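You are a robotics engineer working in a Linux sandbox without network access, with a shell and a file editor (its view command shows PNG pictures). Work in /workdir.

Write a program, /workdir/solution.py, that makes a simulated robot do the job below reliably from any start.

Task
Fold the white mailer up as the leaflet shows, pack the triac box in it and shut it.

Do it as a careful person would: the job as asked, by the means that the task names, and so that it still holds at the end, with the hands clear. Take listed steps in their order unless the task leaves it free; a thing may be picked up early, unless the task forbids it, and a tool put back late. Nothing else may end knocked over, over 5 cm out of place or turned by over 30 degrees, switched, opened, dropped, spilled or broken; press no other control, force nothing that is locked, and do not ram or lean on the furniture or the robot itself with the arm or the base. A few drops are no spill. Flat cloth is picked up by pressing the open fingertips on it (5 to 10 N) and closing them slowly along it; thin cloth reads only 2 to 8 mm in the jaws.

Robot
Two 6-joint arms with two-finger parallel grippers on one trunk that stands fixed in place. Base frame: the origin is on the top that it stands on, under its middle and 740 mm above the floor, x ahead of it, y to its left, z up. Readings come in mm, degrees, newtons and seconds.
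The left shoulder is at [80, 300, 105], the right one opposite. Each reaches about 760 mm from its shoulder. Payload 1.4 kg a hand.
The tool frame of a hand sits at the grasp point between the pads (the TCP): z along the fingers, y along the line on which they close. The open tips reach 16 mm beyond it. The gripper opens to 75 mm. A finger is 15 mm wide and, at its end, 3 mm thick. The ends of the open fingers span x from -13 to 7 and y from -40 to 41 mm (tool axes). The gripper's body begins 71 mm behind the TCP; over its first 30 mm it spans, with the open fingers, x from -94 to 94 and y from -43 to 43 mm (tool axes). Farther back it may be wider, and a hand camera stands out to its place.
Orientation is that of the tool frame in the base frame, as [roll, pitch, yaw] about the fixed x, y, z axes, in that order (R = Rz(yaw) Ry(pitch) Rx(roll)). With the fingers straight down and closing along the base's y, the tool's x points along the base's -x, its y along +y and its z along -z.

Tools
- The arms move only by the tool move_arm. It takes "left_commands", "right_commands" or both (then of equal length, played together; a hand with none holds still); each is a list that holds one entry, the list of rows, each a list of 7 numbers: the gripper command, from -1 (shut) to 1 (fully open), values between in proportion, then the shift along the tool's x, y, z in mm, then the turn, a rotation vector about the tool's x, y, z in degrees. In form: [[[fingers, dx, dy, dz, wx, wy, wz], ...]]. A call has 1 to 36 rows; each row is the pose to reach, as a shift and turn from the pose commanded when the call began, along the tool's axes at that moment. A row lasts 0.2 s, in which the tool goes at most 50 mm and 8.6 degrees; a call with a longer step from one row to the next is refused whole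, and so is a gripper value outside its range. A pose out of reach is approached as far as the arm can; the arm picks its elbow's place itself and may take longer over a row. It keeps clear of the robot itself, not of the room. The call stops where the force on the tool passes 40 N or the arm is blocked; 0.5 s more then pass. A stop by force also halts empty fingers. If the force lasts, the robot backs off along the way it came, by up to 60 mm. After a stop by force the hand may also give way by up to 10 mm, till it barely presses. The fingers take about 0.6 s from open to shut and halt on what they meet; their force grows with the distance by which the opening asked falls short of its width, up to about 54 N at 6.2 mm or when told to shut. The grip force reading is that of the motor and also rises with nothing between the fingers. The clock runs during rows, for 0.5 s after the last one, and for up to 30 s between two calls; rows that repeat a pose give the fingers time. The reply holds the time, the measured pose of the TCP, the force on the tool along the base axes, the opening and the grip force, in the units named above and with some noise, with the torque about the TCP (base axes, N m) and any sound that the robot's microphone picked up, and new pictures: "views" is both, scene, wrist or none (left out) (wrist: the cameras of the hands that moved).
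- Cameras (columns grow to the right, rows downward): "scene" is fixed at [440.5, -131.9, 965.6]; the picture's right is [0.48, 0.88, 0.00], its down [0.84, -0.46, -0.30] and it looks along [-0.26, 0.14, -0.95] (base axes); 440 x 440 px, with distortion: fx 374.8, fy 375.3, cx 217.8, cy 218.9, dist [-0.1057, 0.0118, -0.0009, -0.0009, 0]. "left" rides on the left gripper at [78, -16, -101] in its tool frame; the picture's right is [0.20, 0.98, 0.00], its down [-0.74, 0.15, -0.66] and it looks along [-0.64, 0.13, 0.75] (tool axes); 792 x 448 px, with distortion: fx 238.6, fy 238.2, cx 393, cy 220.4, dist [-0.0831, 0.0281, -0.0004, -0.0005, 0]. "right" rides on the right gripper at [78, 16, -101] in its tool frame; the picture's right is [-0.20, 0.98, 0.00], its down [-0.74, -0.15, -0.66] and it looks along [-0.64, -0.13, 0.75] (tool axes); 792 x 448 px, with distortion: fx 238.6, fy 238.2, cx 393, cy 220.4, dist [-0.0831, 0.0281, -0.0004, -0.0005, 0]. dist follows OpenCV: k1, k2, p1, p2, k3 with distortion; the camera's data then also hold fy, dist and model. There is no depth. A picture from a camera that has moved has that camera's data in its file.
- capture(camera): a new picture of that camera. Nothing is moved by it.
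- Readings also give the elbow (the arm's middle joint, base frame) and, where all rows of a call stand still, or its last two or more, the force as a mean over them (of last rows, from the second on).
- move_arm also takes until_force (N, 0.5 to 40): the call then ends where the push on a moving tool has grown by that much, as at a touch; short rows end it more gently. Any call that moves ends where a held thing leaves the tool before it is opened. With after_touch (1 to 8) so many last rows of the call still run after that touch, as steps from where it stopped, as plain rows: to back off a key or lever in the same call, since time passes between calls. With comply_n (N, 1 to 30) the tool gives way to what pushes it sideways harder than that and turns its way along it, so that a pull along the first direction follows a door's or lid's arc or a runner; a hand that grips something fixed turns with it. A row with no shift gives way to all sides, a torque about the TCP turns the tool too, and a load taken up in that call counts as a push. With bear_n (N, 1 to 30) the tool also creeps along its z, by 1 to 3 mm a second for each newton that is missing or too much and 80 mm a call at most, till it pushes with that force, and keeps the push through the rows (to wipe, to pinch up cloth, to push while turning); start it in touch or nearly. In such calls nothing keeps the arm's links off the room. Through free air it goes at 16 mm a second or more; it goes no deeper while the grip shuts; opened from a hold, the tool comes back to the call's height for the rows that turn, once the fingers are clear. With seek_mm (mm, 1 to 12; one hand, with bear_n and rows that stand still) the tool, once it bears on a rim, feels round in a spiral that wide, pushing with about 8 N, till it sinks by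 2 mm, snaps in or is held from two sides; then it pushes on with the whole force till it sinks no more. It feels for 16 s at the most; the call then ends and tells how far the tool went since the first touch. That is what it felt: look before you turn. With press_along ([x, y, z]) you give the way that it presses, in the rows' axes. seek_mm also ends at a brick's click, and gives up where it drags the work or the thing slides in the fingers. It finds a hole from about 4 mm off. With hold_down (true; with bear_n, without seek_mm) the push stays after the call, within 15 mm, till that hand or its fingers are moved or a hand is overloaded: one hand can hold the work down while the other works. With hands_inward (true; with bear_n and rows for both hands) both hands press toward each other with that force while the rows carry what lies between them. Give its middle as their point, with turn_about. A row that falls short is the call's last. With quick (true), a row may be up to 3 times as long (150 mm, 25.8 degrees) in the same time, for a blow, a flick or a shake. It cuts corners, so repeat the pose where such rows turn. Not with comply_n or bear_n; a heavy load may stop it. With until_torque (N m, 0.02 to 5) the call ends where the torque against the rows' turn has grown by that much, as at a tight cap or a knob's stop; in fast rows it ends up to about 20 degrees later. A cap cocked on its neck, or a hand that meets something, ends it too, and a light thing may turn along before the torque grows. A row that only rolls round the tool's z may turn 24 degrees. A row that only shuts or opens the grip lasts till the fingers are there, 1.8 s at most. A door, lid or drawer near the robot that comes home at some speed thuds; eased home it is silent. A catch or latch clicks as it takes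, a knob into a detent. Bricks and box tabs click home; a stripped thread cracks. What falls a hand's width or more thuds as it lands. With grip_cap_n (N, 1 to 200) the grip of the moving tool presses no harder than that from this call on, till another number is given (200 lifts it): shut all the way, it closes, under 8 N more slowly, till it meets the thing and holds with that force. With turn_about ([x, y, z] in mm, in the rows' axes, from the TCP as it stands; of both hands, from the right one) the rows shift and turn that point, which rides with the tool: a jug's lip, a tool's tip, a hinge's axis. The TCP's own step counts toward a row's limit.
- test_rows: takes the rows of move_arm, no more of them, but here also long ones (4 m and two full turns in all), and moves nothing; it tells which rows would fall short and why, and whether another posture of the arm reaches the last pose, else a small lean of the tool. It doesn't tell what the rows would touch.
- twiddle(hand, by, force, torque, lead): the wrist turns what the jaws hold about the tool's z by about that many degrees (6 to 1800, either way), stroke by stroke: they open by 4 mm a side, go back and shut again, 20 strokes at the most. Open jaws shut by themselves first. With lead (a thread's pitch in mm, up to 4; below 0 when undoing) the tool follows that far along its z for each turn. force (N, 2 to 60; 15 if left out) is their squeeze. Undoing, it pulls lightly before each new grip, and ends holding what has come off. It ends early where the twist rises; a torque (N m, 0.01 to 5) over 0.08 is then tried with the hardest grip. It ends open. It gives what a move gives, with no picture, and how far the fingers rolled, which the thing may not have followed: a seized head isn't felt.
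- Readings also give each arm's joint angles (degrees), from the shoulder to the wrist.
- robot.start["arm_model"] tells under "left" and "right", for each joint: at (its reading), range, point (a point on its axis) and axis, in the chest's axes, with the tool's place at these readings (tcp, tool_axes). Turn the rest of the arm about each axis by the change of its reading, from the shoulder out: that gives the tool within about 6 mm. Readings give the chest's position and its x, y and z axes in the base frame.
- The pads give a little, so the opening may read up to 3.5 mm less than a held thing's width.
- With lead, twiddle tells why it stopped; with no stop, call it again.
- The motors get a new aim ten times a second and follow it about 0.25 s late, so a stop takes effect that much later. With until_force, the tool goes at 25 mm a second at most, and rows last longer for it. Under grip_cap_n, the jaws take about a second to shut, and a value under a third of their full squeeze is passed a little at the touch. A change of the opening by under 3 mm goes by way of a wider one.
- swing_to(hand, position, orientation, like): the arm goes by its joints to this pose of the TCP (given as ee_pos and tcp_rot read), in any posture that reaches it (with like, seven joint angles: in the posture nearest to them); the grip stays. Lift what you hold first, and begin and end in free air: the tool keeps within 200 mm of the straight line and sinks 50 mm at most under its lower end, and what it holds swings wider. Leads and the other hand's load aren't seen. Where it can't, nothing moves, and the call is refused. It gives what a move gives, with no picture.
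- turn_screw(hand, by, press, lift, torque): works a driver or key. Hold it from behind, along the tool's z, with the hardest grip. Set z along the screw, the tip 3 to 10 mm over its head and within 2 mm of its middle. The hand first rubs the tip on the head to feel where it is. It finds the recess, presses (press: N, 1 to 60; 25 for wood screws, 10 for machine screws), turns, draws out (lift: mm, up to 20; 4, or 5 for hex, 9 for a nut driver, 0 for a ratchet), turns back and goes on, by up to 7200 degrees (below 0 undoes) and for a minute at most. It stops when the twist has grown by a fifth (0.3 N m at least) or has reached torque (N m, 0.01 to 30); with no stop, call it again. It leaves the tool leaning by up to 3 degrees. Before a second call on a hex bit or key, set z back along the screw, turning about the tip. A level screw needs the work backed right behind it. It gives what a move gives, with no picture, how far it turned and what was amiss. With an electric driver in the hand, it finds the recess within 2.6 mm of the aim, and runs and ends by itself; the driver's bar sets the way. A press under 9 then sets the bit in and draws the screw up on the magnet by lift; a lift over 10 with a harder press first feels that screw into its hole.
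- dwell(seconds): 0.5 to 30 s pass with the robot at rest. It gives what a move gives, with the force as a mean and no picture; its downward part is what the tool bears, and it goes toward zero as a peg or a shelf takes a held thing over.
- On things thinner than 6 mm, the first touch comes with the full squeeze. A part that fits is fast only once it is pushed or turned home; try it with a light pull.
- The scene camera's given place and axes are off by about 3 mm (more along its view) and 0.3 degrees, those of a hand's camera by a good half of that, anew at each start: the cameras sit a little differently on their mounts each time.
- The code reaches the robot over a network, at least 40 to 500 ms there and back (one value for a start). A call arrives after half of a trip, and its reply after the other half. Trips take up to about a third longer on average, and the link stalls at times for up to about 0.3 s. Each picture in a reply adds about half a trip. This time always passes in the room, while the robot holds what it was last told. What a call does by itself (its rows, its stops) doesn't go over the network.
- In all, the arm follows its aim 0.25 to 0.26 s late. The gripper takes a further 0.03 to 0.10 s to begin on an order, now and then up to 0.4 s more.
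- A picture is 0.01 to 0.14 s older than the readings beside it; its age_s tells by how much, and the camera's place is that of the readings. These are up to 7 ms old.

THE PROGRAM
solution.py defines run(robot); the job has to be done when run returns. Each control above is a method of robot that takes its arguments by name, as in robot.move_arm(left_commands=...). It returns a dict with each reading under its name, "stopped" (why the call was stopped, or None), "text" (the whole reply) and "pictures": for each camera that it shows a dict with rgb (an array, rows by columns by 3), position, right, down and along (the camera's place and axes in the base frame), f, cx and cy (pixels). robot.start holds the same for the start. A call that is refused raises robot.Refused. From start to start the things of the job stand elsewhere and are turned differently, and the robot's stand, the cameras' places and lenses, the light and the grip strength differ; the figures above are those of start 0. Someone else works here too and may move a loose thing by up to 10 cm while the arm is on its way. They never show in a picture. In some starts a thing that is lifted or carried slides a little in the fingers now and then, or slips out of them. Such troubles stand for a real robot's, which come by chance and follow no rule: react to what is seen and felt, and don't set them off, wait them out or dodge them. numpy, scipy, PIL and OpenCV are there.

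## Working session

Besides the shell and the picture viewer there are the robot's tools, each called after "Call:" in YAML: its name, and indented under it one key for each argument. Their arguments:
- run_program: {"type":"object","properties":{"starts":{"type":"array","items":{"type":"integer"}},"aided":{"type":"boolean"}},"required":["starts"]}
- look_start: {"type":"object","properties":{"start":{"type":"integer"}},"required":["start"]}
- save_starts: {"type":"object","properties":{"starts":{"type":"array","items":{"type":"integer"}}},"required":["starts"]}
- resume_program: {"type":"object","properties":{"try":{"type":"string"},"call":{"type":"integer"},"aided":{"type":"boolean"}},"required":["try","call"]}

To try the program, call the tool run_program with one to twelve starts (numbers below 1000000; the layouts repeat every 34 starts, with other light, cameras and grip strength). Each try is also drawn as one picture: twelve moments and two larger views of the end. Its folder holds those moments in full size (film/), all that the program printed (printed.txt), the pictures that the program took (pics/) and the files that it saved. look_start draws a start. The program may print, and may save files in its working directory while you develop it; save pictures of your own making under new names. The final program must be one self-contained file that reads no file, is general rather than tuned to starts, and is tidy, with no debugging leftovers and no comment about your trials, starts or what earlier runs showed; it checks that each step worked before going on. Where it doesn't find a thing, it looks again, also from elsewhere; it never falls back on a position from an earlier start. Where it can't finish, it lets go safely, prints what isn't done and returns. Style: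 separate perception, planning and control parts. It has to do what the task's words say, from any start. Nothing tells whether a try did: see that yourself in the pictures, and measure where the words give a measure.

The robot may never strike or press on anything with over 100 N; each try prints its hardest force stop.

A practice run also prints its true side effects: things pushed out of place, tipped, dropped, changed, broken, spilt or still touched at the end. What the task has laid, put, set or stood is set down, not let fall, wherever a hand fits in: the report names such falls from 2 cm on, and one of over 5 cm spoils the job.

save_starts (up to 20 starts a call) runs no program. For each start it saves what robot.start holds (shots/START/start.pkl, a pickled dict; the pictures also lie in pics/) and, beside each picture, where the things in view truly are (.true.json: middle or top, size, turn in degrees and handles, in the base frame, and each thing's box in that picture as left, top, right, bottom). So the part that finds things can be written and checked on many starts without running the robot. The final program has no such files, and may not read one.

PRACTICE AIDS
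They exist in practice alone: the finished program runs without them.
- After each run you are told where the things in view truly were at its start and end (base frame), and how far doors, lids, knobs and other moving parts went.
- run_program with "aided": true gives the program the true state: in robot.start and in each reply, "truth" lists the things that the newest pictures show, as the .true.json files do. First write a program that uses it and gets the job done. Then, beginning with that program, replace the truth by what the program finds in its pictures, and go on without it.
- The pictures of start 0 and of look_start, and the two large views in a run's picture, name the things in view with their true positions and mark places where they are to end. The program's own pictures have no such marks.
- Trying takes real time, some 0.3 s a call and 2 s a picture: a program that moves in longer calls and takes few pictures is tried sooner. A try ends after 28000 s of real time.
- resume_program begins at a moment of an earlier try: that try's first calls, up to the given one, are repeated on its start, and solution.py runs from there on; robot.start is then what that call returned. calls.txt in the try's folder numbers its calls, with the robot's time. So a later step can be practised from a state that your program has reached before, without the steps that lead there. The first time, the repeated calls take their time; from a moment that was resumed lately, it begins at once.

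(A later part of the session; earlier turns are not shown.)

```bash
cd /workdir && wc -l src/*.py && cat mk && ls dev bak
```

```text
   288 src/p1_geometry.py
   490 src/p2_perception.py
   451 src/p3_planning.py
   131 src/p4_control.py
   698 src/p5_job.py
  2058 total
#!/usr/bin/env python
"""mk final | mk key=value ...   builds solution.py"""
import sys; sys.path.insert(0,'/workdir/dev'); import build
if sys.argv[1:]==['final']: open('/workdir/solution.py','w').write(build.source())
else:
    open('/workdir/solution.py','w').write(build.source()+'''

def run(robot):
    import sys; sys.path.insert(0,'/workdir/dev'); import harness
    class S:
        def __getattr__(s,k): return globals()[k]
        def __setattr__(s,k,v): globals()[k]=v
    harness.run(S(),robot,%s)
'''%','.join(sys.argv[1:]))
compile(open('/workdir/solution.py').read(),'s','exec')
bak:
base.py
build.py
calib1.py
calib2.py
dry.py
dry2.py
ed.py
env.py
geo.py
harness.py
hist.py
key.py
kin.py
lay.py
model.py
mosaic.py
mot.py
portrait.py
rect.py
rig.py
rp.py
show.py
snaps.py
sol_lid_aided.py
src0
src_050
src_051
src_054
src_055
st0.py
st1.py
st2.py
st3.py
st4.py
st5.py
t_scene.py
t_side.py
t_triac.py
t_wall.py
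track.py

dev:
__pycache__
base.py
build.py
c_triac.py
cal_008_start0_left.pkl
cal_008_start0_right.pkl
cal_008_start33_left.pkl
cal_008_start33_right.pkl
calib1.py
calib2.py
calls.py
dry.py
dry2.py
ed.py
env.py
env_S.pkl
geo.py
harness.py
hist.py
key.py
kin.py
lay.py
model.py
mosaic.py
mot.py
pics.py
portrait.py
rect.py
rig.py
rp.py
show.py
snaps.py
sol_lid_aided.py
st0.py
st1.py
st2.py
st3.py
st4.py
st5.py
t_lean.py
t_room.py
t_scene.py
t_side.py
t_track.py
t_triac.py
t_triac2.py
t_wall.py
track.py
```

```bash
cd /workdir && cat src/p5_job.py
```

```text
# ======================================================================================
# The job: the leaflet's steps, each checked and tried again where it did not work
# ======================================================================================

class Job:
    TRIES = 3

    def __init__(self, robot):
        self.tracker = Tracker()
        self.arms = Arms(robot, self.tracker)
        self.quarter = 0      # the keys' frame is turned by this from the mailer's
        self.edge = None      # how far ahead the table ends
        self.triac = None     # where the triac box lies on the table, if that is known
        self.holder = None    # the hand that holds the front wall, with the frame and lean of its grip

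    def steps(self):
        return [("find the mailer", self.find_mailer),
                ("make room for the mailer", self.park_triac),
                ("slide the mailer to the table's edge", self.slide_to_edge),
                ("raise the back wall", self.raise_back_wall),
                ("raise the front wall", self.raise_front_wall),
                ("fold the left ears in", lambda: self.fold_ears(LEFT)),
                ("fold the left side wall", lambda: self.fold_side(LEFT)),
                ("fold the right ears in", lambda: self.fold_ears(RIGHT)),
                ("fold the right side wall", lambda: self.fold_side(RIGHT)),
                ("pack the triac box", self.pack),
                ("bend the left wing", lambda: self.bend_wing(LEFT)),
                ("bend the right wing", lambda: self.bend_wing(RIGHT)),
                ("bend the tuck flap", self.bend_flap),
                ("shut the lid", self.shut_lid)]

    def run(self):
        steps = self.steps()
        for number, (name, step) in enumerate(steps):
            if not self.attempt(name, step):
                print("Not done:", "; ".join(name for name, _ in steps[number:]))
                return
        print("The mailer is folded, packed and shut.")

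    def attempt(self, name, step):
        for number in range(self.TRIES):
            try:
                if number:
                    self.tracker.loosen(15, 6, 6)
                    self.survey()
                step()
                return True
            except (Setback, self.arms.robot.Refused) as trouble:
                print(f"Setback at '{name}': {trouble}")
                self.let_go()
        return False

    # ---- Moving and looking

    def frame(self):
        x, y, yaw = self.tracker.place()
        return on_table(x, y, yaw + self.quarter)

    def angle(self, name, side=RIGHT):
        return self.tracker.angles()[own(side, name)]

    def angles(self, side):
        return {name: self.angle(name, side) for name in list(RIGHT_HALF)[1:]}

    def expect(self, side, name, angle, spread):
        self.tracker.expect_fold(own(side, name), angle, spread)

    def measure(self, side, name):
        """The angle of a fold; unless it is known, this hand looks at it from one place after another."""
        name = own(side, name)
        if self.tracker.spreads()[name] > 2:
            seen = False
            for _ in self.tour(side, self.tracker.landmarks(name), 4):
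                seen |= self.look(side)
                if self.tracker.spreads()[name] < 2:
                    break
            if not seen:
                raise Setback("the mailer is not where it should be")
        return self.tracker.angles()[name]

    def check(self, side, name, low, high):
        angle = self.measure(side, name)
        if not low <= angle <= high:
            raise Setback(f"the {own(side, name)} stands at {angle:.0f} degrees")

    def tip(self, side, tip=TIP):
        """Where a point of the hand is, in the terms of that hand's keys."""
        return apply(invert(self.frame()) @ self.arms.tool(side), np.multiply(tip, (1, side, 1))) * (side, 1, 1)

    def go(self, side, *keys, frame=None, **options):
        frame = self.frame() if frame is None else frame
        self.arms.move(side, [target_of(key, frame, side) for key in keys], **options)

    def obstacles(self, side):
        return self.tracker.obstacles() + arm_obstacles(-side, self.arms.joints(-side) + self.tracker.joint_error(-side))

    def travel(self, side, target):
        """Glide to a target, round the mailer and the other hand."""
        for stop in detour(side, self.arms.joints(side), joints_for(side, target.tool), self.obstacles(side)) + [target]:
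            self.arms.glide(side, stop)

    def tour(self, side, spots, count):
        """Bring the hand to one pose after another from which it sees the spots."""
        for target in view_targets(side, spots, count, self.obstacles(side)):
            self.travel(side, target)
            yield

    def rest(self, side):
        self.travel(side, rest_target(side))

    def look(self, camera, search=False):
        """Take a picture and bring the mailer's place and folds up to date; tells whether it was seen."""
        view = self.arms.view(camera)
        return (not search and self.tracker.update(view)) or self.tracker.update(view, search=True)

    def approach(self, side, key):
        """Glide to a key in free air and look from there; follow the mailer if it has moved."""
        for _ in range(3):
            aim = target_of(key, self.frame(), side)
            self.travel(side, aim)
            if not self.look(side) and not self.look(SCENE):
                raise Setback("the mailer is not where it should be")
            if np.linalg.norm(target_of(key, self.frame(), side).tool[:3, 3] - aim.tool[:3, 3]) < 15:
                return

    def overlook(self, side, count=1):
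        """Look at the mailer from above; tells whether it was seen."""
        return sum(self.look(side) for _ in self.tour(side, self.tracker.landmarks(), count)) > 0

    def locate(self):
        """Search the whole table for the mailer."""
        self.tracker.expect_place(self.tracker.place(), 300, 90)
        if self.look(SCENE, search=True):
            return
        for side in (RIGHT, LEFT):
            found = any(self.look(SCENE, search=True) or self.look(side, search=True)
                        for _ in self.tour(side, table_spots((80, 330), (50 * side, -330 * side)), 3))
            self.rest(side)
            if found:
                return
        raise Setback("the mailer is not to be seen")

    def survey(self, count=1):
        """Look at the mailer with each hand in turn, which also shows the errors of that arm."""
        for side in sorted(SIDES, key=lambda side: side * self.tracker.place()[1]):
            if not self.overlook(side, count):
                self.locate()
                self.overlook(side, count)
            self.rest(side)

    def let_go(self):
        """Open what grips, draw both hands back along their fingers and bring them to rest."""
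        self.holder = None
        for side in SIDES:
            try:
                self.arms.relax(side)
                self.arms.grip(side, min(self.arms.width(side) + 14, FULLY_OPEN), grip_cap_n=200)
                self.arms.move(side, way_out(side, self.arms.joints(side), self.tracker.obstacles()))
                self.rest(side)
            except (Setback, self.arms.robot.Refused) as trouble:
                print(f"The {HAND[side]} hand could not be drawn back: {trouble}")

    # ---- Finding things and making room

    def find_mailer(self):
        self.locate()
        self.survey(4)

    def find_edge(self):
        for side in SIDES:
            for _ in self.tour(side, np.r_[table_spots((280, 400), (-120, 220)), self.tracker.landmarks()], 2):
                view = self.arms.view(side)
                self.tracker.update(view)
                edge, length = table_edge(view, self.tracker.eye(view))
                if length > 100:
                    self.rest(side)
                    return edge
            self.rest(side)
        raise Setback("the table's edge is not to be seen")

    def see_triac(self, camera, guess, reach, least=0.45):
        view = self.arms.view(camera)
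        eye = self.tracker.eye(view)
        view.hide(eye, self.tracker.solids(self.tracker.mailer()))
        view.table_end = self.edge - 4
        found = match_triac(view, eye, guess, reach)
        if found.score > least:
            self.triac = np.array(found[1:])
        return found.score > least

    def confirm_triac(self):
        side, (x, y, _) = self.triac_side(), self.triac
        spots = table_spots((x - 70, x + 70), (y - 70, y + 70))
        return any(self.see_triac(side, (x, y), 40, 0.38) for _ in self.tour(side, spots, 2))

    def find_triac(self):
        """Search with the scene camera, then with the hands; what is found gets a closer look."""
        if self.see_triac(SCENE, (170, 0), 620, 0.35) and self.confirm_triac():
            return
        for side in SIDES:
            self.rest(-side)
            for y in (-190 * side, -460 * side):
                for _ in self.tour(side, table_spots((40, 300), (y - 140, y + 140)), 3):
                    if self.see_triac(side, (170, y), 220, 0.27) and self.triac_side() == side and self.confirm_triac():
                        return
        raise Setback("the triac box is not to be seen")

    def triac_side(self):
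        return LEFT if self.triac[1] > 0 else RIGHT

    def parking_spot(self, side):
        return min(230, self.edge - 65), -350 * side

    def pick_triac(self, routes, leans):
        """Grip the triac box; gives the hand, its grasp and the places along the best route."""
        for _ in range(4):
            side, expected = self.triac_side(), self.triac
            grasp, places = triac_plan(side, expected, routes(side), leans)
            self.travel(side, triac_target(places[0], grasp, 75, grasp.opening))
            if not self.see_triac(side, expected[:2], 40):
                self.find_triac()
            elif np.linalg.norm(self.triac[:2] - expected[:2]) < 20 and abs(wrapped(2 * (self.triac[2] - expected[2]))) < 30:
                break
        else:
            raise Setback("the triac box is not where it was seen")
        places[0] = (*self.triac[:2], places[0][2] + wrapped(2 * (self.triac[2] - places[0][2])) / 2)
        with suppress(OutOfReach):
            self.arms.move(side, [triac_target(places[0], grasp, lift) for lift in (40, 0)], step=14, hold=1)
        self.arms.grip(side, 0, grip_cap_n=20)
        self.check_triac_held(side)
        return side, grasp, places

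    def check_triac_held(self, side):
        if abs(self.arms.width(side) - TRIAC_SIZE[1] + 2) > 6:
            raise Setback("the triac box is not in the hand")

    def park_triac(self):
        """Set the triac box aside if it lies where the mailer is to be worked on."""
        self.edge = self.edge or self.find_edge()
        self.find_triac()
        if abs(self.triac[1]) < 330:
            side, grasp, places = self.pick_triac(lambda side: [[(*self.parking_spot(side), yaw)] for yaw in (0, 180)],
                                                  (0, -10, -20, 15, 30))
            self.arms.move(side, triac_way(side, places, grasp) + [triac_target(places[-1], grasp, -1)], hold=1, carrying=True)
            self.check_triac_held(side)
            self.arms.grip(side, FULLY_OPEN, grip_cap_n=200)
            self.triac = np.array(places[-1])
            self.arms.move(side, [triac_target(places[-1], grasp, 75)])
        self.rest(self.triac_side())

    def slide_to_edge(self):
        """Turn the blank so that one row of ears and a wing overhang the table, where fingers get under them."""
        goal = np.array([self.edge - 50, 38, 180])
        for miss in ((0, 0), (0, 0), (2, 2), (-2, -2), (2, -2), (-2, 2), (0, 0)):
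            off = self.tracker.place() - goal
            if -7 < off[0] < 9 and abs(off[1]) < 15 and abs(wrapped(off[2])) < 4:
                return
            self.drag(goal, miss)
        raise Setback("the blank does not follow the finger")

    def drag(self, goal, miss):
        """Drag the blank toward the goal; the finger aims beside the slot by the miss that is allowed for."""
        plan = best_drag(self.tracker.place(), goal, self.edge)
        if plan is None:
            raise Setback("no slot of the blank is within reach")
        side = plan.side
        self.travel(side, plan.hover())
        seen = self.look(side)
        if seen and np.linalg.norm(self.tracker.place()[:2] - plan.start[:2]) < 15:
            plan.start = self.tracker.place() + (*miss, 0)
            self.arms.move(side, plan.enter(), step=10, hold=1)
            self.arms.move(side, plan.way(), step=8, turn=4, hold=1)
            self.arms.move(side, [plan.target(plan.share, height) for height in (2, 40)], step=10)
            self.tracker.expect_place(plan.place(plan.share), 5, 3)
        if not self.overlook(side):
            self.locate()
        self.rest(side)

    # ---- Front and back wall

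    def hold_floor(self, side, turn, x, y, force):
        self.go(side, Key(turn, (x, y, 30), width=0), Key(turn, (x, y, 8)), step=14)
        self.go(side, Key(turn, (x, y, 1), -force * Z), step=12, hold=1)

    def push_wall_over(self, wall):
        """Push a long wall far over, harder where it lags, with the fingertips kept below its rim."""
        start, extra, outward = self.angle(wall.name), 0, 0.4
        if start > 30:
            self.go(wall.side, wall_key(wall, start - 20), step=12)
        for angle in np.linspace(start, 140, int((140 - start) / 17) + 2):
            force = min(0.6 + 0.14 * (angle - start) + 1.2 * (start < 30), 6.1) + extra
            self.go(wall.side, wall_key(wall, angle, force, outward), step=8, hold=1)
            reached, radius = wall_contact(self.tip(wall.side))
            extra = np.clip(extra + 0.12 * (angle - reached), -2, 5)
            outward = np.clip(outward + 0.12 * (wall.radius - radius), -1.5, 1.5)
        self.expect(wall.side, wall.name, 80, 15)
        self.go(wall.side, wall_press_key(wall, 138, 9), step=5, hold=1)

    def crease_wall(self, wall, extra):
        """Press the wall far over for a while, so that it springs back no farther than upright."""
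        self.go(wall.side, wall_press_key(wall, 143, 0.7 * wall.press), step=5, hold=2)
        for force in wall.press + extra + np.array([0, 2, 4]):
            self.go(wall.side, wall_press_key(wall, 148, force), step=5, hold=3)
            if wall_contact(self.tip(wall.side))[0] > 145:
                break
        self.expect(wall.side, wall.name, 86, 15)
        for side in SIDES:
            self.expect(side, wall.name + " ear", -13, 6)
        self.arms.wait(20)
        self.go(wall.side, *(wall_key(wall, angle, inset=3) for angle in (140, 130, 110, 90, 75)))
        self.tracker.loosen(9, 4, 3)

    def lever_back_wall(self):
        self.approach(RIGHT, Key(across(57), (205, 98, 30), width=0))
        self.go(RIGHT, Key(across(57), (205, 98, -22)), Key(across(57), (172, 98, -22)), step=12, hold=1)
< truncated lines 318-380 >
...ame, lean = self.holder
        self.go(side, Key(turned(roll * Y) @ along(lean), WALL_GRIP + lift * Z, -press * Z), frame=frame, step=10, hold=1)

    def carry(self, goal):
        side, start, lean = self.holder
        self.tracker.expect_place(goal, 4, 2.5)
        self.holder = side, on_table(*goal), lean
        self.arms.move(side, carry_way(side, lean, start, on_table(*goal)), step=12, hold=1, carrying=True)

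    def release(self):
        side, frame, lean = self.holder
        self.move_holder()
        self.arms.grip(side, 20)
        self.go(side, Key(along(lean), WALL_GRIP + (5, 0, 50)), frame=frame)
        self.holder = None
        self.tracker.loosen(2.5, 1.5, 2)

    def bring_to(self, worker, shift, turn):
        """Carry the mailer to where this hand can work on it, unless it lies there within so much."""
        goal = work_place(self.edge, worker)
        for _ in range(4):
            off = self.tracker.place() - goal
            if np.linalg.norm(off[:2]) < shift and abs(wrapped(off[2])) < turn:
                return
            self.take(*best_carrier(self.frame(), on_table(*goal), -worker))
            self.carry(goal)
            self.release()
            self.stand_by(worker)
        raise Setback("the mailer does not come along")

    def hold_for(self, worker):
        """Bring the mailer where this hand can work on its side, and hold it there with the other."""
        self.quarter = 0
        if self.holder and self.holder[0] == worker:
            self.release()
            self.stand_by(worker)
        if not self.holder:
            self.bring_to(worker, 14, 7)
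            self.take(-worker, 40)
            self.move_holder(press=8)

    def stand_by(self, side, width=0):
        self.approach(side, STAND_BY._replace(width=width))

    # ---- Ears and side walls

    def fold_ears(self, side):
        self.hold_for(side)
        for name in ("front ear", "back ear"):
            for top in (146, 156, 162):
                if self.measure(side, name) >= 80:
                    break
                self.fold_ear(side, name, top)
            self.check(side, name, 76, 110)
        if self.measure(side, "back") < 86:
            self.nudge_back_wall(side)

    def fold_ear(self, side, name, top):
        first = max(self.angle(name, side), 0) - 20
        self.approach(side, moved(ear_key(name, self.angles(side), min(first, 0), radius=43, gap=10), (25, 0, 15)))
        angles = self.angles(side)
        behind = ear_key(name, angles, first, radius=43, gap=10)
        self.go(side, moved(behind, (18, 0, 0)), behind, step=15)
        self.expect(side, name, 90, 25)
        self.go(side, *(ear_key(name, angles, angle, 1.5) for angle in np.linspace(first + 10, top, 9)), step=12, hold=1)
        self.arms.wait(12)
        back = [ear_key(name, angles, angle, radius=38, gap=4.5) for angle in (140, 120, 90)]
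        self.go(side, *back, moved(back[-1], (15, 0, 45)), step=15)
        self.tracker.loosen(1.5, 1.5, 2)
        self.stand_by(side)

    def nudge_back_wall(self, side):
        """Draw the lid forward by its wing, which sets the back wall upright."""
        self.stand_by(side)
        self.go(side, Key(along(50), (160, 40, 100)), Key(along(58), (150, 104, 108)), Key(along(58), (98, 104, 108)), step=25)
        self.go(side, Key(along(58), (98, 42, 108)), step=10, hold=2)
        self.go(side, Key(along(58), (98, 70, 108)), Key(along(58), (150, 70, 108)), step=15)
        self.expect(side, "back", 88, 4)
        self.tracker.loosen(1.5, 1.5, 2)
        self.stand_by(side)

    def expect_side(self, side, angles, spreads):
        for name, angle, spread in zip(("outer wall", "wall top", "inner wall"), angles, spreads):
            self.expect(side, name, angle, spread)

    def fold_side(self, side):
        """Raise the outer wall and roll the inner wall over until its tab clicks into the slot."""
        if self.angle("outer wall", side) < 25:
            self.fold_ears(side)
        self.hold_for(side)
        clicks = self.arms.clicks
        if self.measure(side, "outer wall") < 84:
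            self.raise_side(side)
            self.roll_side_over(side)
            self.tracker.loosen(2, 1.5, 2)
            self.expect_side(side, *((LOCKED_SIDE, (4, 1, 1)) if self.arms.clicks > clicks else ((70, 65, 70), (15, 9, 9))))
            self.stand_by(side)
            self.check(side, "outer wall", 84, 98)
        self.expect_side(side, LOCKED_SIDE, (0, 0, 0))
        for ear in ("front ear", "back ear"):
            self.expect(side, ear, LOCKED_SIDE[0], 0)
        if self.arms.clicks == clicks:
            self.press_side_wall(side)
            self.leave_side_wall(side)

    def raise_side(self, side):
        outer, curl = self.angle("outer wall", side), self.angle("wall top", side) + self.angle("inner wall", side)
        if outer < 25:
            self.get_under_side(side)
        elif curl < 60:
            self.approach(side, side_lift_key(outer - 15, gap=20))
        else:
            self.approach(side, moved(side_hook_key(outer - 8), (28, 0, 30)))
            self.go(side, *(side_hook_key(angle) for angle in np.linspace(outer - 8, 85, 4)), step=12, hold=1)
            return
        self.expect_side(side, (50, 10, 3), (12, 8, 8))
        for angle, top, width in ((16, 8, 0), (40, 8, 0), (62, 8, 0), (85, 8, 26), (91, 30, 54)):
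            if angle > outer - 15:
                self.go(side, side_lift_key(angle, top, width), step=12, hold=1)

    def get_under_side(self, side):
        """The holder tips the mailer so that the fingertips get under the end of the side."""
        turn = side_lift_key(0).turn
        self.approach(side, Key(turn, (220, 0, 40), width=0))
        self.move_holder(lift=12, roll=4)
        self.go(side, Key(turn, (215, 0, 8)), Key(turn, (174, 0, 7)), step=12, hold=1)
        self.go(side, Key(turn, (174, 0, 16)))
        self.move_holder(lift=-1)
        self.move_holder(press=8)
        self.expect_side(side, (9, 5, 4), (4, 4, 4))
        self.tracker.loosen(3, 2, 1)
        self.look(side)

    def roll_side_over(self, side):
        """Roll the inner wall in, then pinch both walls, rock them to free the tab and press till it clicks."""
        for key in roll_over_keys():
            self.go(side, key, step=8, turn=5, hold=1)
            if np.linalg.norm(self.tip(side, key.tip) - key.place) > 16:
                raise Setback("the inner wall does not roll over")
        self.expect_side(side, (55, 55, 55), (12, 9, 9))
        clicks = self.arms.clicks
        for rock, press in ((6, 16), (8, 16), (10, 18), (12, 20)):
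            self.go(side, pinch_key(-8, 82, 21), hold=4, grip_cap_n=20)
            self.go(side, pinch_key(rock, 84, 22), turn=3, hold=2)
            self.go(side, pinch_key(0, 84.6, 22), turn=3, hold=2)
            if self.arms.width(side) < 12 and self.arms.clicks == clicks:
                with suppress(OutOfReach):
                    self.go(side, *(pinch_key(lean, 84.6, 18, press) for lean in (0, -5)),
                            step=4, turn=3, hold=2, grip_cap_n=12)
                self.go(side, pinch_key(-5, 84.6, 18))
            if self.arms.clicks > clicks:
                break
            self.go(side, pinch_key(-8, 79, 21, width=25), hold=2)
        self.arms.grip(side, 26, grip_cap_n=200)
        self.go(side, Key(across(10, 36), (90, -25, 80)), Key(across(15, 25), (130, -20, 100)))

    def press_side_wall(self, side):
        """Press on top of a side wall, clear of the lid's way."""
        self.stand_by(side)
        self.approach(side, moved(OVER_THE_WALL, (20, -6, 27)))
        self.go(side, OVER_THE_WALL, hold=1)
        for force in (4, 16):
            self.go(side, moved(OVER_THE_WALL, -7 * Z, force=force * np.array([-0.2, 0, -1])), step=8, hold=1)

    def leave_side_wall(self, side):
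        self.go(side, *(moved(OVER_THE_WALL, shift) for shift in (-5 * Z, 8 * Z, (70, 0, 50))), step=10)

    # ---- Packing

    def pack(self):
        if self.holder:
            holder = self.holder[0]
            self.release()
            self.stand_by(holder)
        self.bring_to(RIGHT, 25, 10)
        if self.triac is None and not self.feel_triac():
            self.find_triac()
        if self.triac is not None:
            self.put_triac_in()

    def feel_triac(self):
        """Tells whether the triac box lies in the mailer."""
        self.steady(RIGHT, along(22, 22))
        height = self.tip(RIGHT)[2]
        self.unsteady(RIGHT, along(22, 22))
        return abs(height - CARD - TRIAC_SIZE[2]) < 10

    def put_triac_in(self):
        for side in SIDES:
            self.rest(side)

        def routes(side):
            yaw = self.tracker.place()[2] + 90 - 90 * side
            beside = [(*apply(self.frame(), (x * side, y, 0))[:2], yaw) for x, y in ((235, -30), (200, -30))]
            return [[(*self.parking_spot(side), 180), *beside]]

        side, grasp, places = self.pick_triac(routes, (0, 8, 15, 30))
        self.triac = None
        self.arms.move(side, triac_way(side, places, grasp), carrying=True)
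        self.check_triac_held(side)
        way_in = [triac_key(grasp, place) for place in ((200, -30, 18), (185, -28, 74), (0, -20, 74), (0, -10, 58))]
        seated = triac_key(grasp, (0, -6, 12))
        self.go(side, *way_in, carrying=True)
        self.go(side, seated._replace(force=-3 * Z), step=12, hold=2, carrying=True)
        self.check_triac_held(side)
        if np.linalg.norm(self.tip(side) - seated.place) > 9:
            self.go(side, *way_in[::-1], moved(way_in[0], -10 * Z), hold=1, carrying=True)
            raise Setback("the triac box does not go in")
        self.go(side, seated._replace(width=61), hold=3, grip_cap_n=200)
        self.go(side, *way_in[:1:-1], Key(seated.turn, (130, -25, 85)))
        self.tracker.loosen(2, 1, 1)

    # ---- Wings, flap and lid

    def steady(self, side, turn):
        """Keep the mailer in place by pressing on the triac box in it."""
        self.stand_by(side)
        self.go(side, OVER_THE_BOX, Key(turn, ON_THE_TRIAC + 9 * Z), step=25)
        self.go(side, Key(turn, ON_THE_TRIAC, -16 * Z), step=12, hold=1)

    def unsteady(self, side, turn):
        self.go(side, Key(turn, ON_THE_TRIAC + 5 * Z), OVER_THE_BOX, STAND_BY, step=25)

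    def get_ready(self, side):
        self.stand_by(side)
        self.bring_to(RIGHT, 25, 10)

    def bend_wing(self, side):
        self.get_ready(side)
        first = max(self.angle("wing", side) - 12, 0)
        self.steady(-side, along(22, 22))
        self.approach(side, moved(wing_key(self.angles(side), first, gap=12), (40, 0, 0)))
        angles = self.angles(side)
        self.go(side, wing_key(angles, first, gap=12), wing_key(angles, first, gap=3), step=15)
        self.expect(side, "wing", 98, 25)
        for pair, force in (((10, 25), 3.6), ((40, 55), 4.4), ((70, 85), 4.4), ((100, 115), 4.4)):
            if pair[0] > first:
                self.go(side, *(wing_key(angles, angle, force) for angle in pair), step=10, hold=1)
        self.go(side, wing_key(angles, 130, 3.5, 36), wing_key(angles, 145, 2, 26, radius=24), step=10, hold=1)
        self.go(side, wing_key(angles, 175, 0, 8, radius=24)._replace(width=0), hold=4, grip_cap_n=15)
        self.arms.wait(5)
        back = [wing_key(angles, angle, 0, width, gap, radius)
                for angle, width, gap, radius in ((150, 26, 0, 24), (125, 34, 0, 19), (90, 40, 3, 15))]
        self.go(side, *back, step=10, grip_cap_n=200)
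        self.go(side, moved(back[-1], (60, 0, 10)))
        self.tracker.loosen(2.5, 2, 3)
        self.expect(side, "back", BACK_SLACK, 2)
        self.unsteady(-side, along(22, 22))
        self.look(-side)
        self.stand_by(side, None)
        self.check(side, "wing", 85, 130)

    def bend_flap(self, top=112):
        self.get_ready(RIGHT)
        self.steady(LEFT, along(38, 24))
        self.go(RIGHT, Key(along(60, 10), (140, 50, 170), width=50))
        self.go(RIGHT, flap_key(self.angles(RIGHT), 0, top, 50, 45), hold=2)
        self.look(RIGHT)
        angles = self.angles(RIGHT)
        self.go(RIGHT, flap_key(angles, 0, top), step=15, hold=1)
        self.arms.grip(RIGHT, 0)
        if self.arms.width(RIGHT) < 0.7:
            raise Setback("the flap is not in the hand")
        self.expect(RIGHT, "flap", 61, 15)
        self.go(RIGHT, *(flap_key(angles, angle, top) for angle in np.linspace(0, top, 9)[1:]), hold=1)
        self.arms.wait(4)
        self.go(RIGHT, *(flap_key(angles, angle, top) for angle in np.linspace(top, 62, 4)[1:]))
        self.go(RIGHT, flap_key(angles, 62, top, 24), hold=2)
        self.go(RIGHT, flap_key(angles, 62, top, back_off=50))
        self.tracker.loosen(5, 3, 3)
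        self.expect(RIGHT, "lid", -4, 3)
        self.expect(RIGHT, "back", BACK_SLACK, 2)
        self.unsteady(LEFT, along(38, 24))
        self.look(LEFT)
        self.check(RIGHT, "flap", 45, 90)

    def shut_lid(self):
        if self.measure(RIGHT, "lid") < 79:
            self.bring_lid_down()
            self.check(RIGHT, "lid", 79, 100)
        for side in SIDES:
            self.rest(side)

    def bring_lid_down(self):
        self.get_ready(RIGHT)
        self.press_side_wall(LEFT)
        self.go(RIGHT, Key(along(45, 30), (110, 0, 200), width=TUCK_WIDTH))
        self.go(RIGHT, moved(tuck_key(self.angles(RIGHT), gap=12), (60, 0, 15)), hold=2)
        self.look(RIGHT)
        self.tuck(self.angles(RIGHT))
        self.go(RIGHT, lid_key(74, 25, TUCK_WIDTH, 2.5), lid_key(76, 8, TUCK_WIDTH + 4, 2.5), lid_key(78, 0, 44, 3),
                step=8, turn=5, hold=1)
        self.go(RIGHT, lid_key(84, 0, 44, 4), lid_key(88, 0, 44, 7), step=8, hold=1)
        self.go(RIGHT, lid_key(88, 0, 44, 13), step=8, hold=1)
        self.arms.wait(10)
        self.go(RIGHT, lid_key(88, 0, 44, 0), moved(lid_key(88, 0, 44, 0), 30 * Z), step=10)
        self.go(RIGHT, Key(along(40), (150, -20, 130)))
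        self.leave_side_wall(LEFT)
        self.tracker.loosen(3, 2, 2)
        self.stand_by(RIGHT, None)

    def tuck(self, start):
        """Bring the lid down with the flap bent under, so that it passes inside the front wall."""
        self.go(RIGHT, tuck_key(start, gap=12), hold=1)
        self.go(RIGHT, tuck_key({"back": BACK_STOP, "lid": start["lid"] + 5, "flap": start["flap"] + 5}, 40, 100),
                step=8, hold=1)
        for name, angle, spread in (("back", 90, 2), ("lid", 90, 15), ("flap", 88, 4)):
            self.expect(RIGHT, name, angle, spread)
        trim = np.zeros(2)
        for lid, flap in TUCK_WAY:
            if lid > start["lid"] + 5:
                key = tuck_key({"back": BACK_STOP, "lid": lid, "flap": flap}, 40 + 1.2 * (flap - 61), 130, trim=trim)
                self.go(RIGHT, key, step=10, hold=1)
                off = about_lid_axis(self.tip(RIGHT, key.tip)) - about_lid_axis(key.place)
                trim = np.clip(trim + off * (0.25, -0.15), -2, (7, 2))


def run(robot):
    Job(robot).run()
```

```bash
cd /workdir && sed -n 315,383p src/p5_job.py; cat src/p4_control.py
```

```text
    def lever_back_wall(self):
        self.approach(RIGHT, Key(across(57), (205, 98, 30), width=0))
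        self.go(RIGHT, Key(across(57), (205, 98, -22)), Key(across(57), (172, 98, -22)), step=12, hold=1)
        self.expect(RIGHT, "back", 50, 15)
        self.go(RIGHT, *(lid_lever_key(angle, 1.8) for angle in (10, 25, 42, 60, 76, 90, 105)), step=14, hold=10)
        self.go(RIGHT, *(lid_lever_key(angle, 0) for angle in (90, 70, 50, 38)), Key(across(62), (140, 60, 45)))
        self.tracker.loosen(1.5, 1.5, 3)
        self.look(LEFT)

    def raise_back_wall(self):
        self.quarter = 90
        if self.angle("back") < 20:
            self.slide_to_edge()
            self.survey(2)
        holding = across(49)
        for extra in (0, 2, 4):
            if self.measure(LEFT, "back") >= 82:
                break
            self.approach(LEFT, Key(holding, (30, 0, 50), width=0))
            self.hold_floor(LEFT, holding, 30, 0, 19)
            if self.angle("back") < 38:
                self.lever_back_wall()
            else:
                self.approach(RIGHT, Key(across(62), (170, 0, 30), width=0))
            self.go(RIGHT, Key(across(62), (105, 0, 26)))
            self.push_wall_over(BACK_WALL)
            self.go(LEFT, Key(holding, (30, 0, 6)), Key(holding, (30, 0, 12)))
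            self.go(LEFT, Key(holding, (120, 0, 25)), Key(across(35), (170, 20, 50)), step=30)
            self.crease_wall(BACK_WALL, extra)
            self.go(RIGHT, Key(across(57), (140, 0, 50)), Key(across(50), (190, 0, 70)))
        self.check(LEFT, "back", 78, 100)
        self.rest(LEFT)

    def raise_front_wall(self):
        self.quarter = 90
        holding, y = across(0, 25), FRONT_WALL.y
        for extra in (0, 2, 4):
            if self.measure(LEFT, "front") >= 83:
                break
            self.travel(LEFT, target_of(Key(across(40), (150, y, 70), width=0), self.frame(), LEFT))
            self.approach(RIGHT, Key(holding, (-20, -5, 65), width=0))
            self.hold_floor(RIGHT, holding, 0, -5, 22)
            self.approach(LEFT, Key(across(55), (122, y, 25), width=0))
            if self.angle("front") < 30:
                self.go(LEFT, Key(across(55), (120, y, -18)), Key(across(55), (90, y, -18)), step=12, hold=1)
            self.push_wall_over(FRONT_WALL)
            self.crease_wall(FRONT_WALL, extra)
            self.go(LEFT, Key(across(55), (110, y, 50)), Key(across(40), (150, y, 70)))
            self.go(RIGHT, Key(holding, (0, -5, 6)), Key(holding, (-10, -5, 75)))
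        self.check(LEFT, "front", 81, 100)
        self.rest(LEFT)

    # ---- Holding and carrying the mailer by its front wall

    def take(self, side, lean):
        self.approach(side, Key(along(lean), WALL_GRIP + 50 * Z, width=30))
        top = panel_point("front", self.angles(side), (WALL_GRIP[0], -HALF_WIDTH - 42, CARD / 2))[0]
        self.go(side, Key(along(lean), top + 15 * Z), Key(along(lean), WALL_GRIP), step=14, hold=1)
        self.arms.grip(side, 0, grip_cap_n=200)
        self.holder = side, self.frame(), lean
        self.tracker.loosen(2, 1.5, 2)
        if not 0.7 < self.arms.width(side) < 6:
            raise Setback("the front wall is not in the hand")

    def move_holder(self, lift=0, roll=0, press=0):
        side, frame, lean = self.holder
        self.go(side, Key(turned(roll * Y) @ along(lean), WALL_GRIP + lift * Z, -press * Z), frame=frame, step=10, hold=1)

    def carry(self, goal):


# ======================================================================================
# Control: soft arms that are told where to rest and how hard to push
# ======================================================================================

class Setback(Exception):
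    """A step did not go as it should."""


class OutOfReach(Setback):
    """The arm could not follow a row."""


class Arms:
    """Turns targets into the rows of move_arm, allowing for the joints' errors and their give."""

    def __init__(self, robot, tracker):
        self.robot, self.tracker, self.reply = robot, tracker, robot.start
        self.command = {side: self.told(side) for side in SIDES}
        self.opening = {side: min(self.width(side), FULLY_OPEN) for side in SIDES}
        self.adrift, self.clicks = set(), 0

    def told(self, side):
        turn = Rotation.from_euler("xyz", self.reply[HAND[side] + "_tcp_rot"], degrees=True)
        return pose(turn.as_matrix(), self.reply[HAND[side] + "_ee_pos"])

    def width(self, side):
        return self.reply[HAND[side] + "_grip_width"]

    def joints(self, side):
        """The joints as read, with what the gears give under the hand's weight and its push."""
        read = joints_for(side, self.told(side))
        return read + sag(side, read) - (joints_for(side, self.command[side]) - read) * GEAR_GIVE / SERVO_GIVE

    def tool(self, side):
        return posture(side, self.joints(side) + self.tracker.joint_error(side)).tool

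    def motor_joints(self, side, target):
        """The joints to ask for, so that the hand rests at the target and pushes with its force."""
        joints = joints_for(side, target.tool)
        push = joint_torques(posture(side, joints), target.tip, target.force)
        return joints - self.tracker.joint_error(side) - sag(side, joints) + push * (SERVO_GIVE + GEAR_GIVE)

    def move(self, side, targets, **options):
        """Go through the targets in straight lines."""
        way, width = [], self.opening[side]
        for target in targets:
            width = width if target.width is None else target.width
            way.append((posture(side, self.motor_joints(side, target)).tool, width))
        self.play(side, way, **options)

    def glide(self, side, target):
        """Go to a target through free air by the joints."""
        start, end = joints_for(side, self.command[side]), self.motor_joints(side, target)
        count = int(np.abs(end - start).max() / 6) + 2
        widths = np.linspace(self.opening[side], self.opening[side] if target.width is None else target.width, count)
        way = [(posture(side, joints).tool, width) for joints, width in zip(np.linspace(start, end, count), widths)]
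        try:
            self.play(side, way[1:], step=45, turn=8.3, hold=2)
        except OutOfReach:
            self.swing(side, way[-1][0])
            self.grip(side, widths[-1])
        if side in self.adrift:
            with suppress(self.robot.Refused):
                self.swing(side, self.command[side])

    def swing(self, side, tool):
        """Let the robot find its way to a pose; this also makes its commanded pose the one that is kept here."""
        angles = Rotation.from_matrix(tool[:3, :3]).as_euler("xyz", degrees=True)
        self.reply = self.robot.swing_to(hand=HAND[side], position=tool[:3, 3].tolist(), orientation=angles.tolist(),
                                         like=list(self.reply[HAND[side] + "_joint angles"]))
        self.command[side] = tool
        self.adrift.discard(side)

    def grip(self, side, width, **options):
        self.play(side, [(self.command[side], width)], hold=3, **options)

    def relax(self, side):
        """Stop pushing."""
        self.play(side, [(self.told(side), self.opening[side])])

    def wait(self, seconds):
        self.reply = self.robot.dwell(seconds=seconds)

    def play(self, side, way, step=20, turn=7, hold=0, carrying=False, **options):
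        """Send (pose, opening) pairs as rows of at most so many mm and degrees; hold repeats the last."""
        rows, (last, last_width) = [], (self.command[side], self.opening[side])
        for tool, width in way:
            length = max(np.linalg.norm(tool[:3, 3] - last[:3, 3]) / step, np.linalg.norm(turn_between(last, tool)) / turn)
            shares = np.linspace(0, 1, int(length) + 2)[1:]
            rows += [(blend(last, tool, share), last_width + share * (width - last_width)) for share in shares]
            last, last_width = tool, width
        rows += rows[-1:] * hold
        for first in range(0, len(rows), 36):
            stopped = self.send(side, rows[first:first + 36], options)
            if stopped and (carrying or "held thing" not in stopped):
                raise Setback(stopped)
            if stopped:
                done = first + int(re.search(r"row (\d+)", stopped).group(1)) - 1
                return self.play(side, rows[done:], step, turn, carrying=True, **options)

    def send(self, side, rows, options):
        start = self.command[side]
        commands = [[float(np.clip(2 * width / FULLY_OPEN - 1, -1, 1)), *apply(invert(start), tool[:3, 3]).tolist(),
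                     *turn_between(start, tool).tolist()] for tool, width in rows]
        self.reply = self.robot.move_arm(**{HAND[side] + "_commands": [commands]}, **options)
        self.command[side], self.opening[side] = rows[-1]
        self.clicks += len(re.findall(r"heard.*click", self.reply["text"]))
        stopped = self.reply["stopped"]
        short = re.search(r"out of reach.*?row (\d+).*?(?:short by ([\d.]+) mm.*)?$", self.reply["text"], re.MULTILINE)
        if stopped:
            for halted in [side] if "held thing" in stopped else SIDES:
                self.command[halted] = self.told(halted)
                self.adrift.add(halted)
        elif short:
            (reached, _), (asked, self.opening[side]) = ([(start, 0)] + rows)[int(short[1]) - 1:][:2]
            length = np.linalg.norm(asked[:3, 3] - reached[:3, 3]) + 1e-9
            self.command[side] = blend(asked, reached, min(float(short[2] or 0) / length, 1))
            self.adrift.add(side)
            raise OutOfReach(short[0])
        return stopped

    def view(self, camera):
        picture = self.robot.capture(camera=CAMERA[camera])["pictures"][CAMERA[camera]]
        joints = {side: self.joints(side) for side in SIDES}
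        told = None
        if camera != SCENE:
            self.tracker.follow_arm(camera, joints[camera])
            told = self.told(camera)
        return self.tracker.view(camera, picture, told, joints, {side: self.width(side) for side in SIDES})
```

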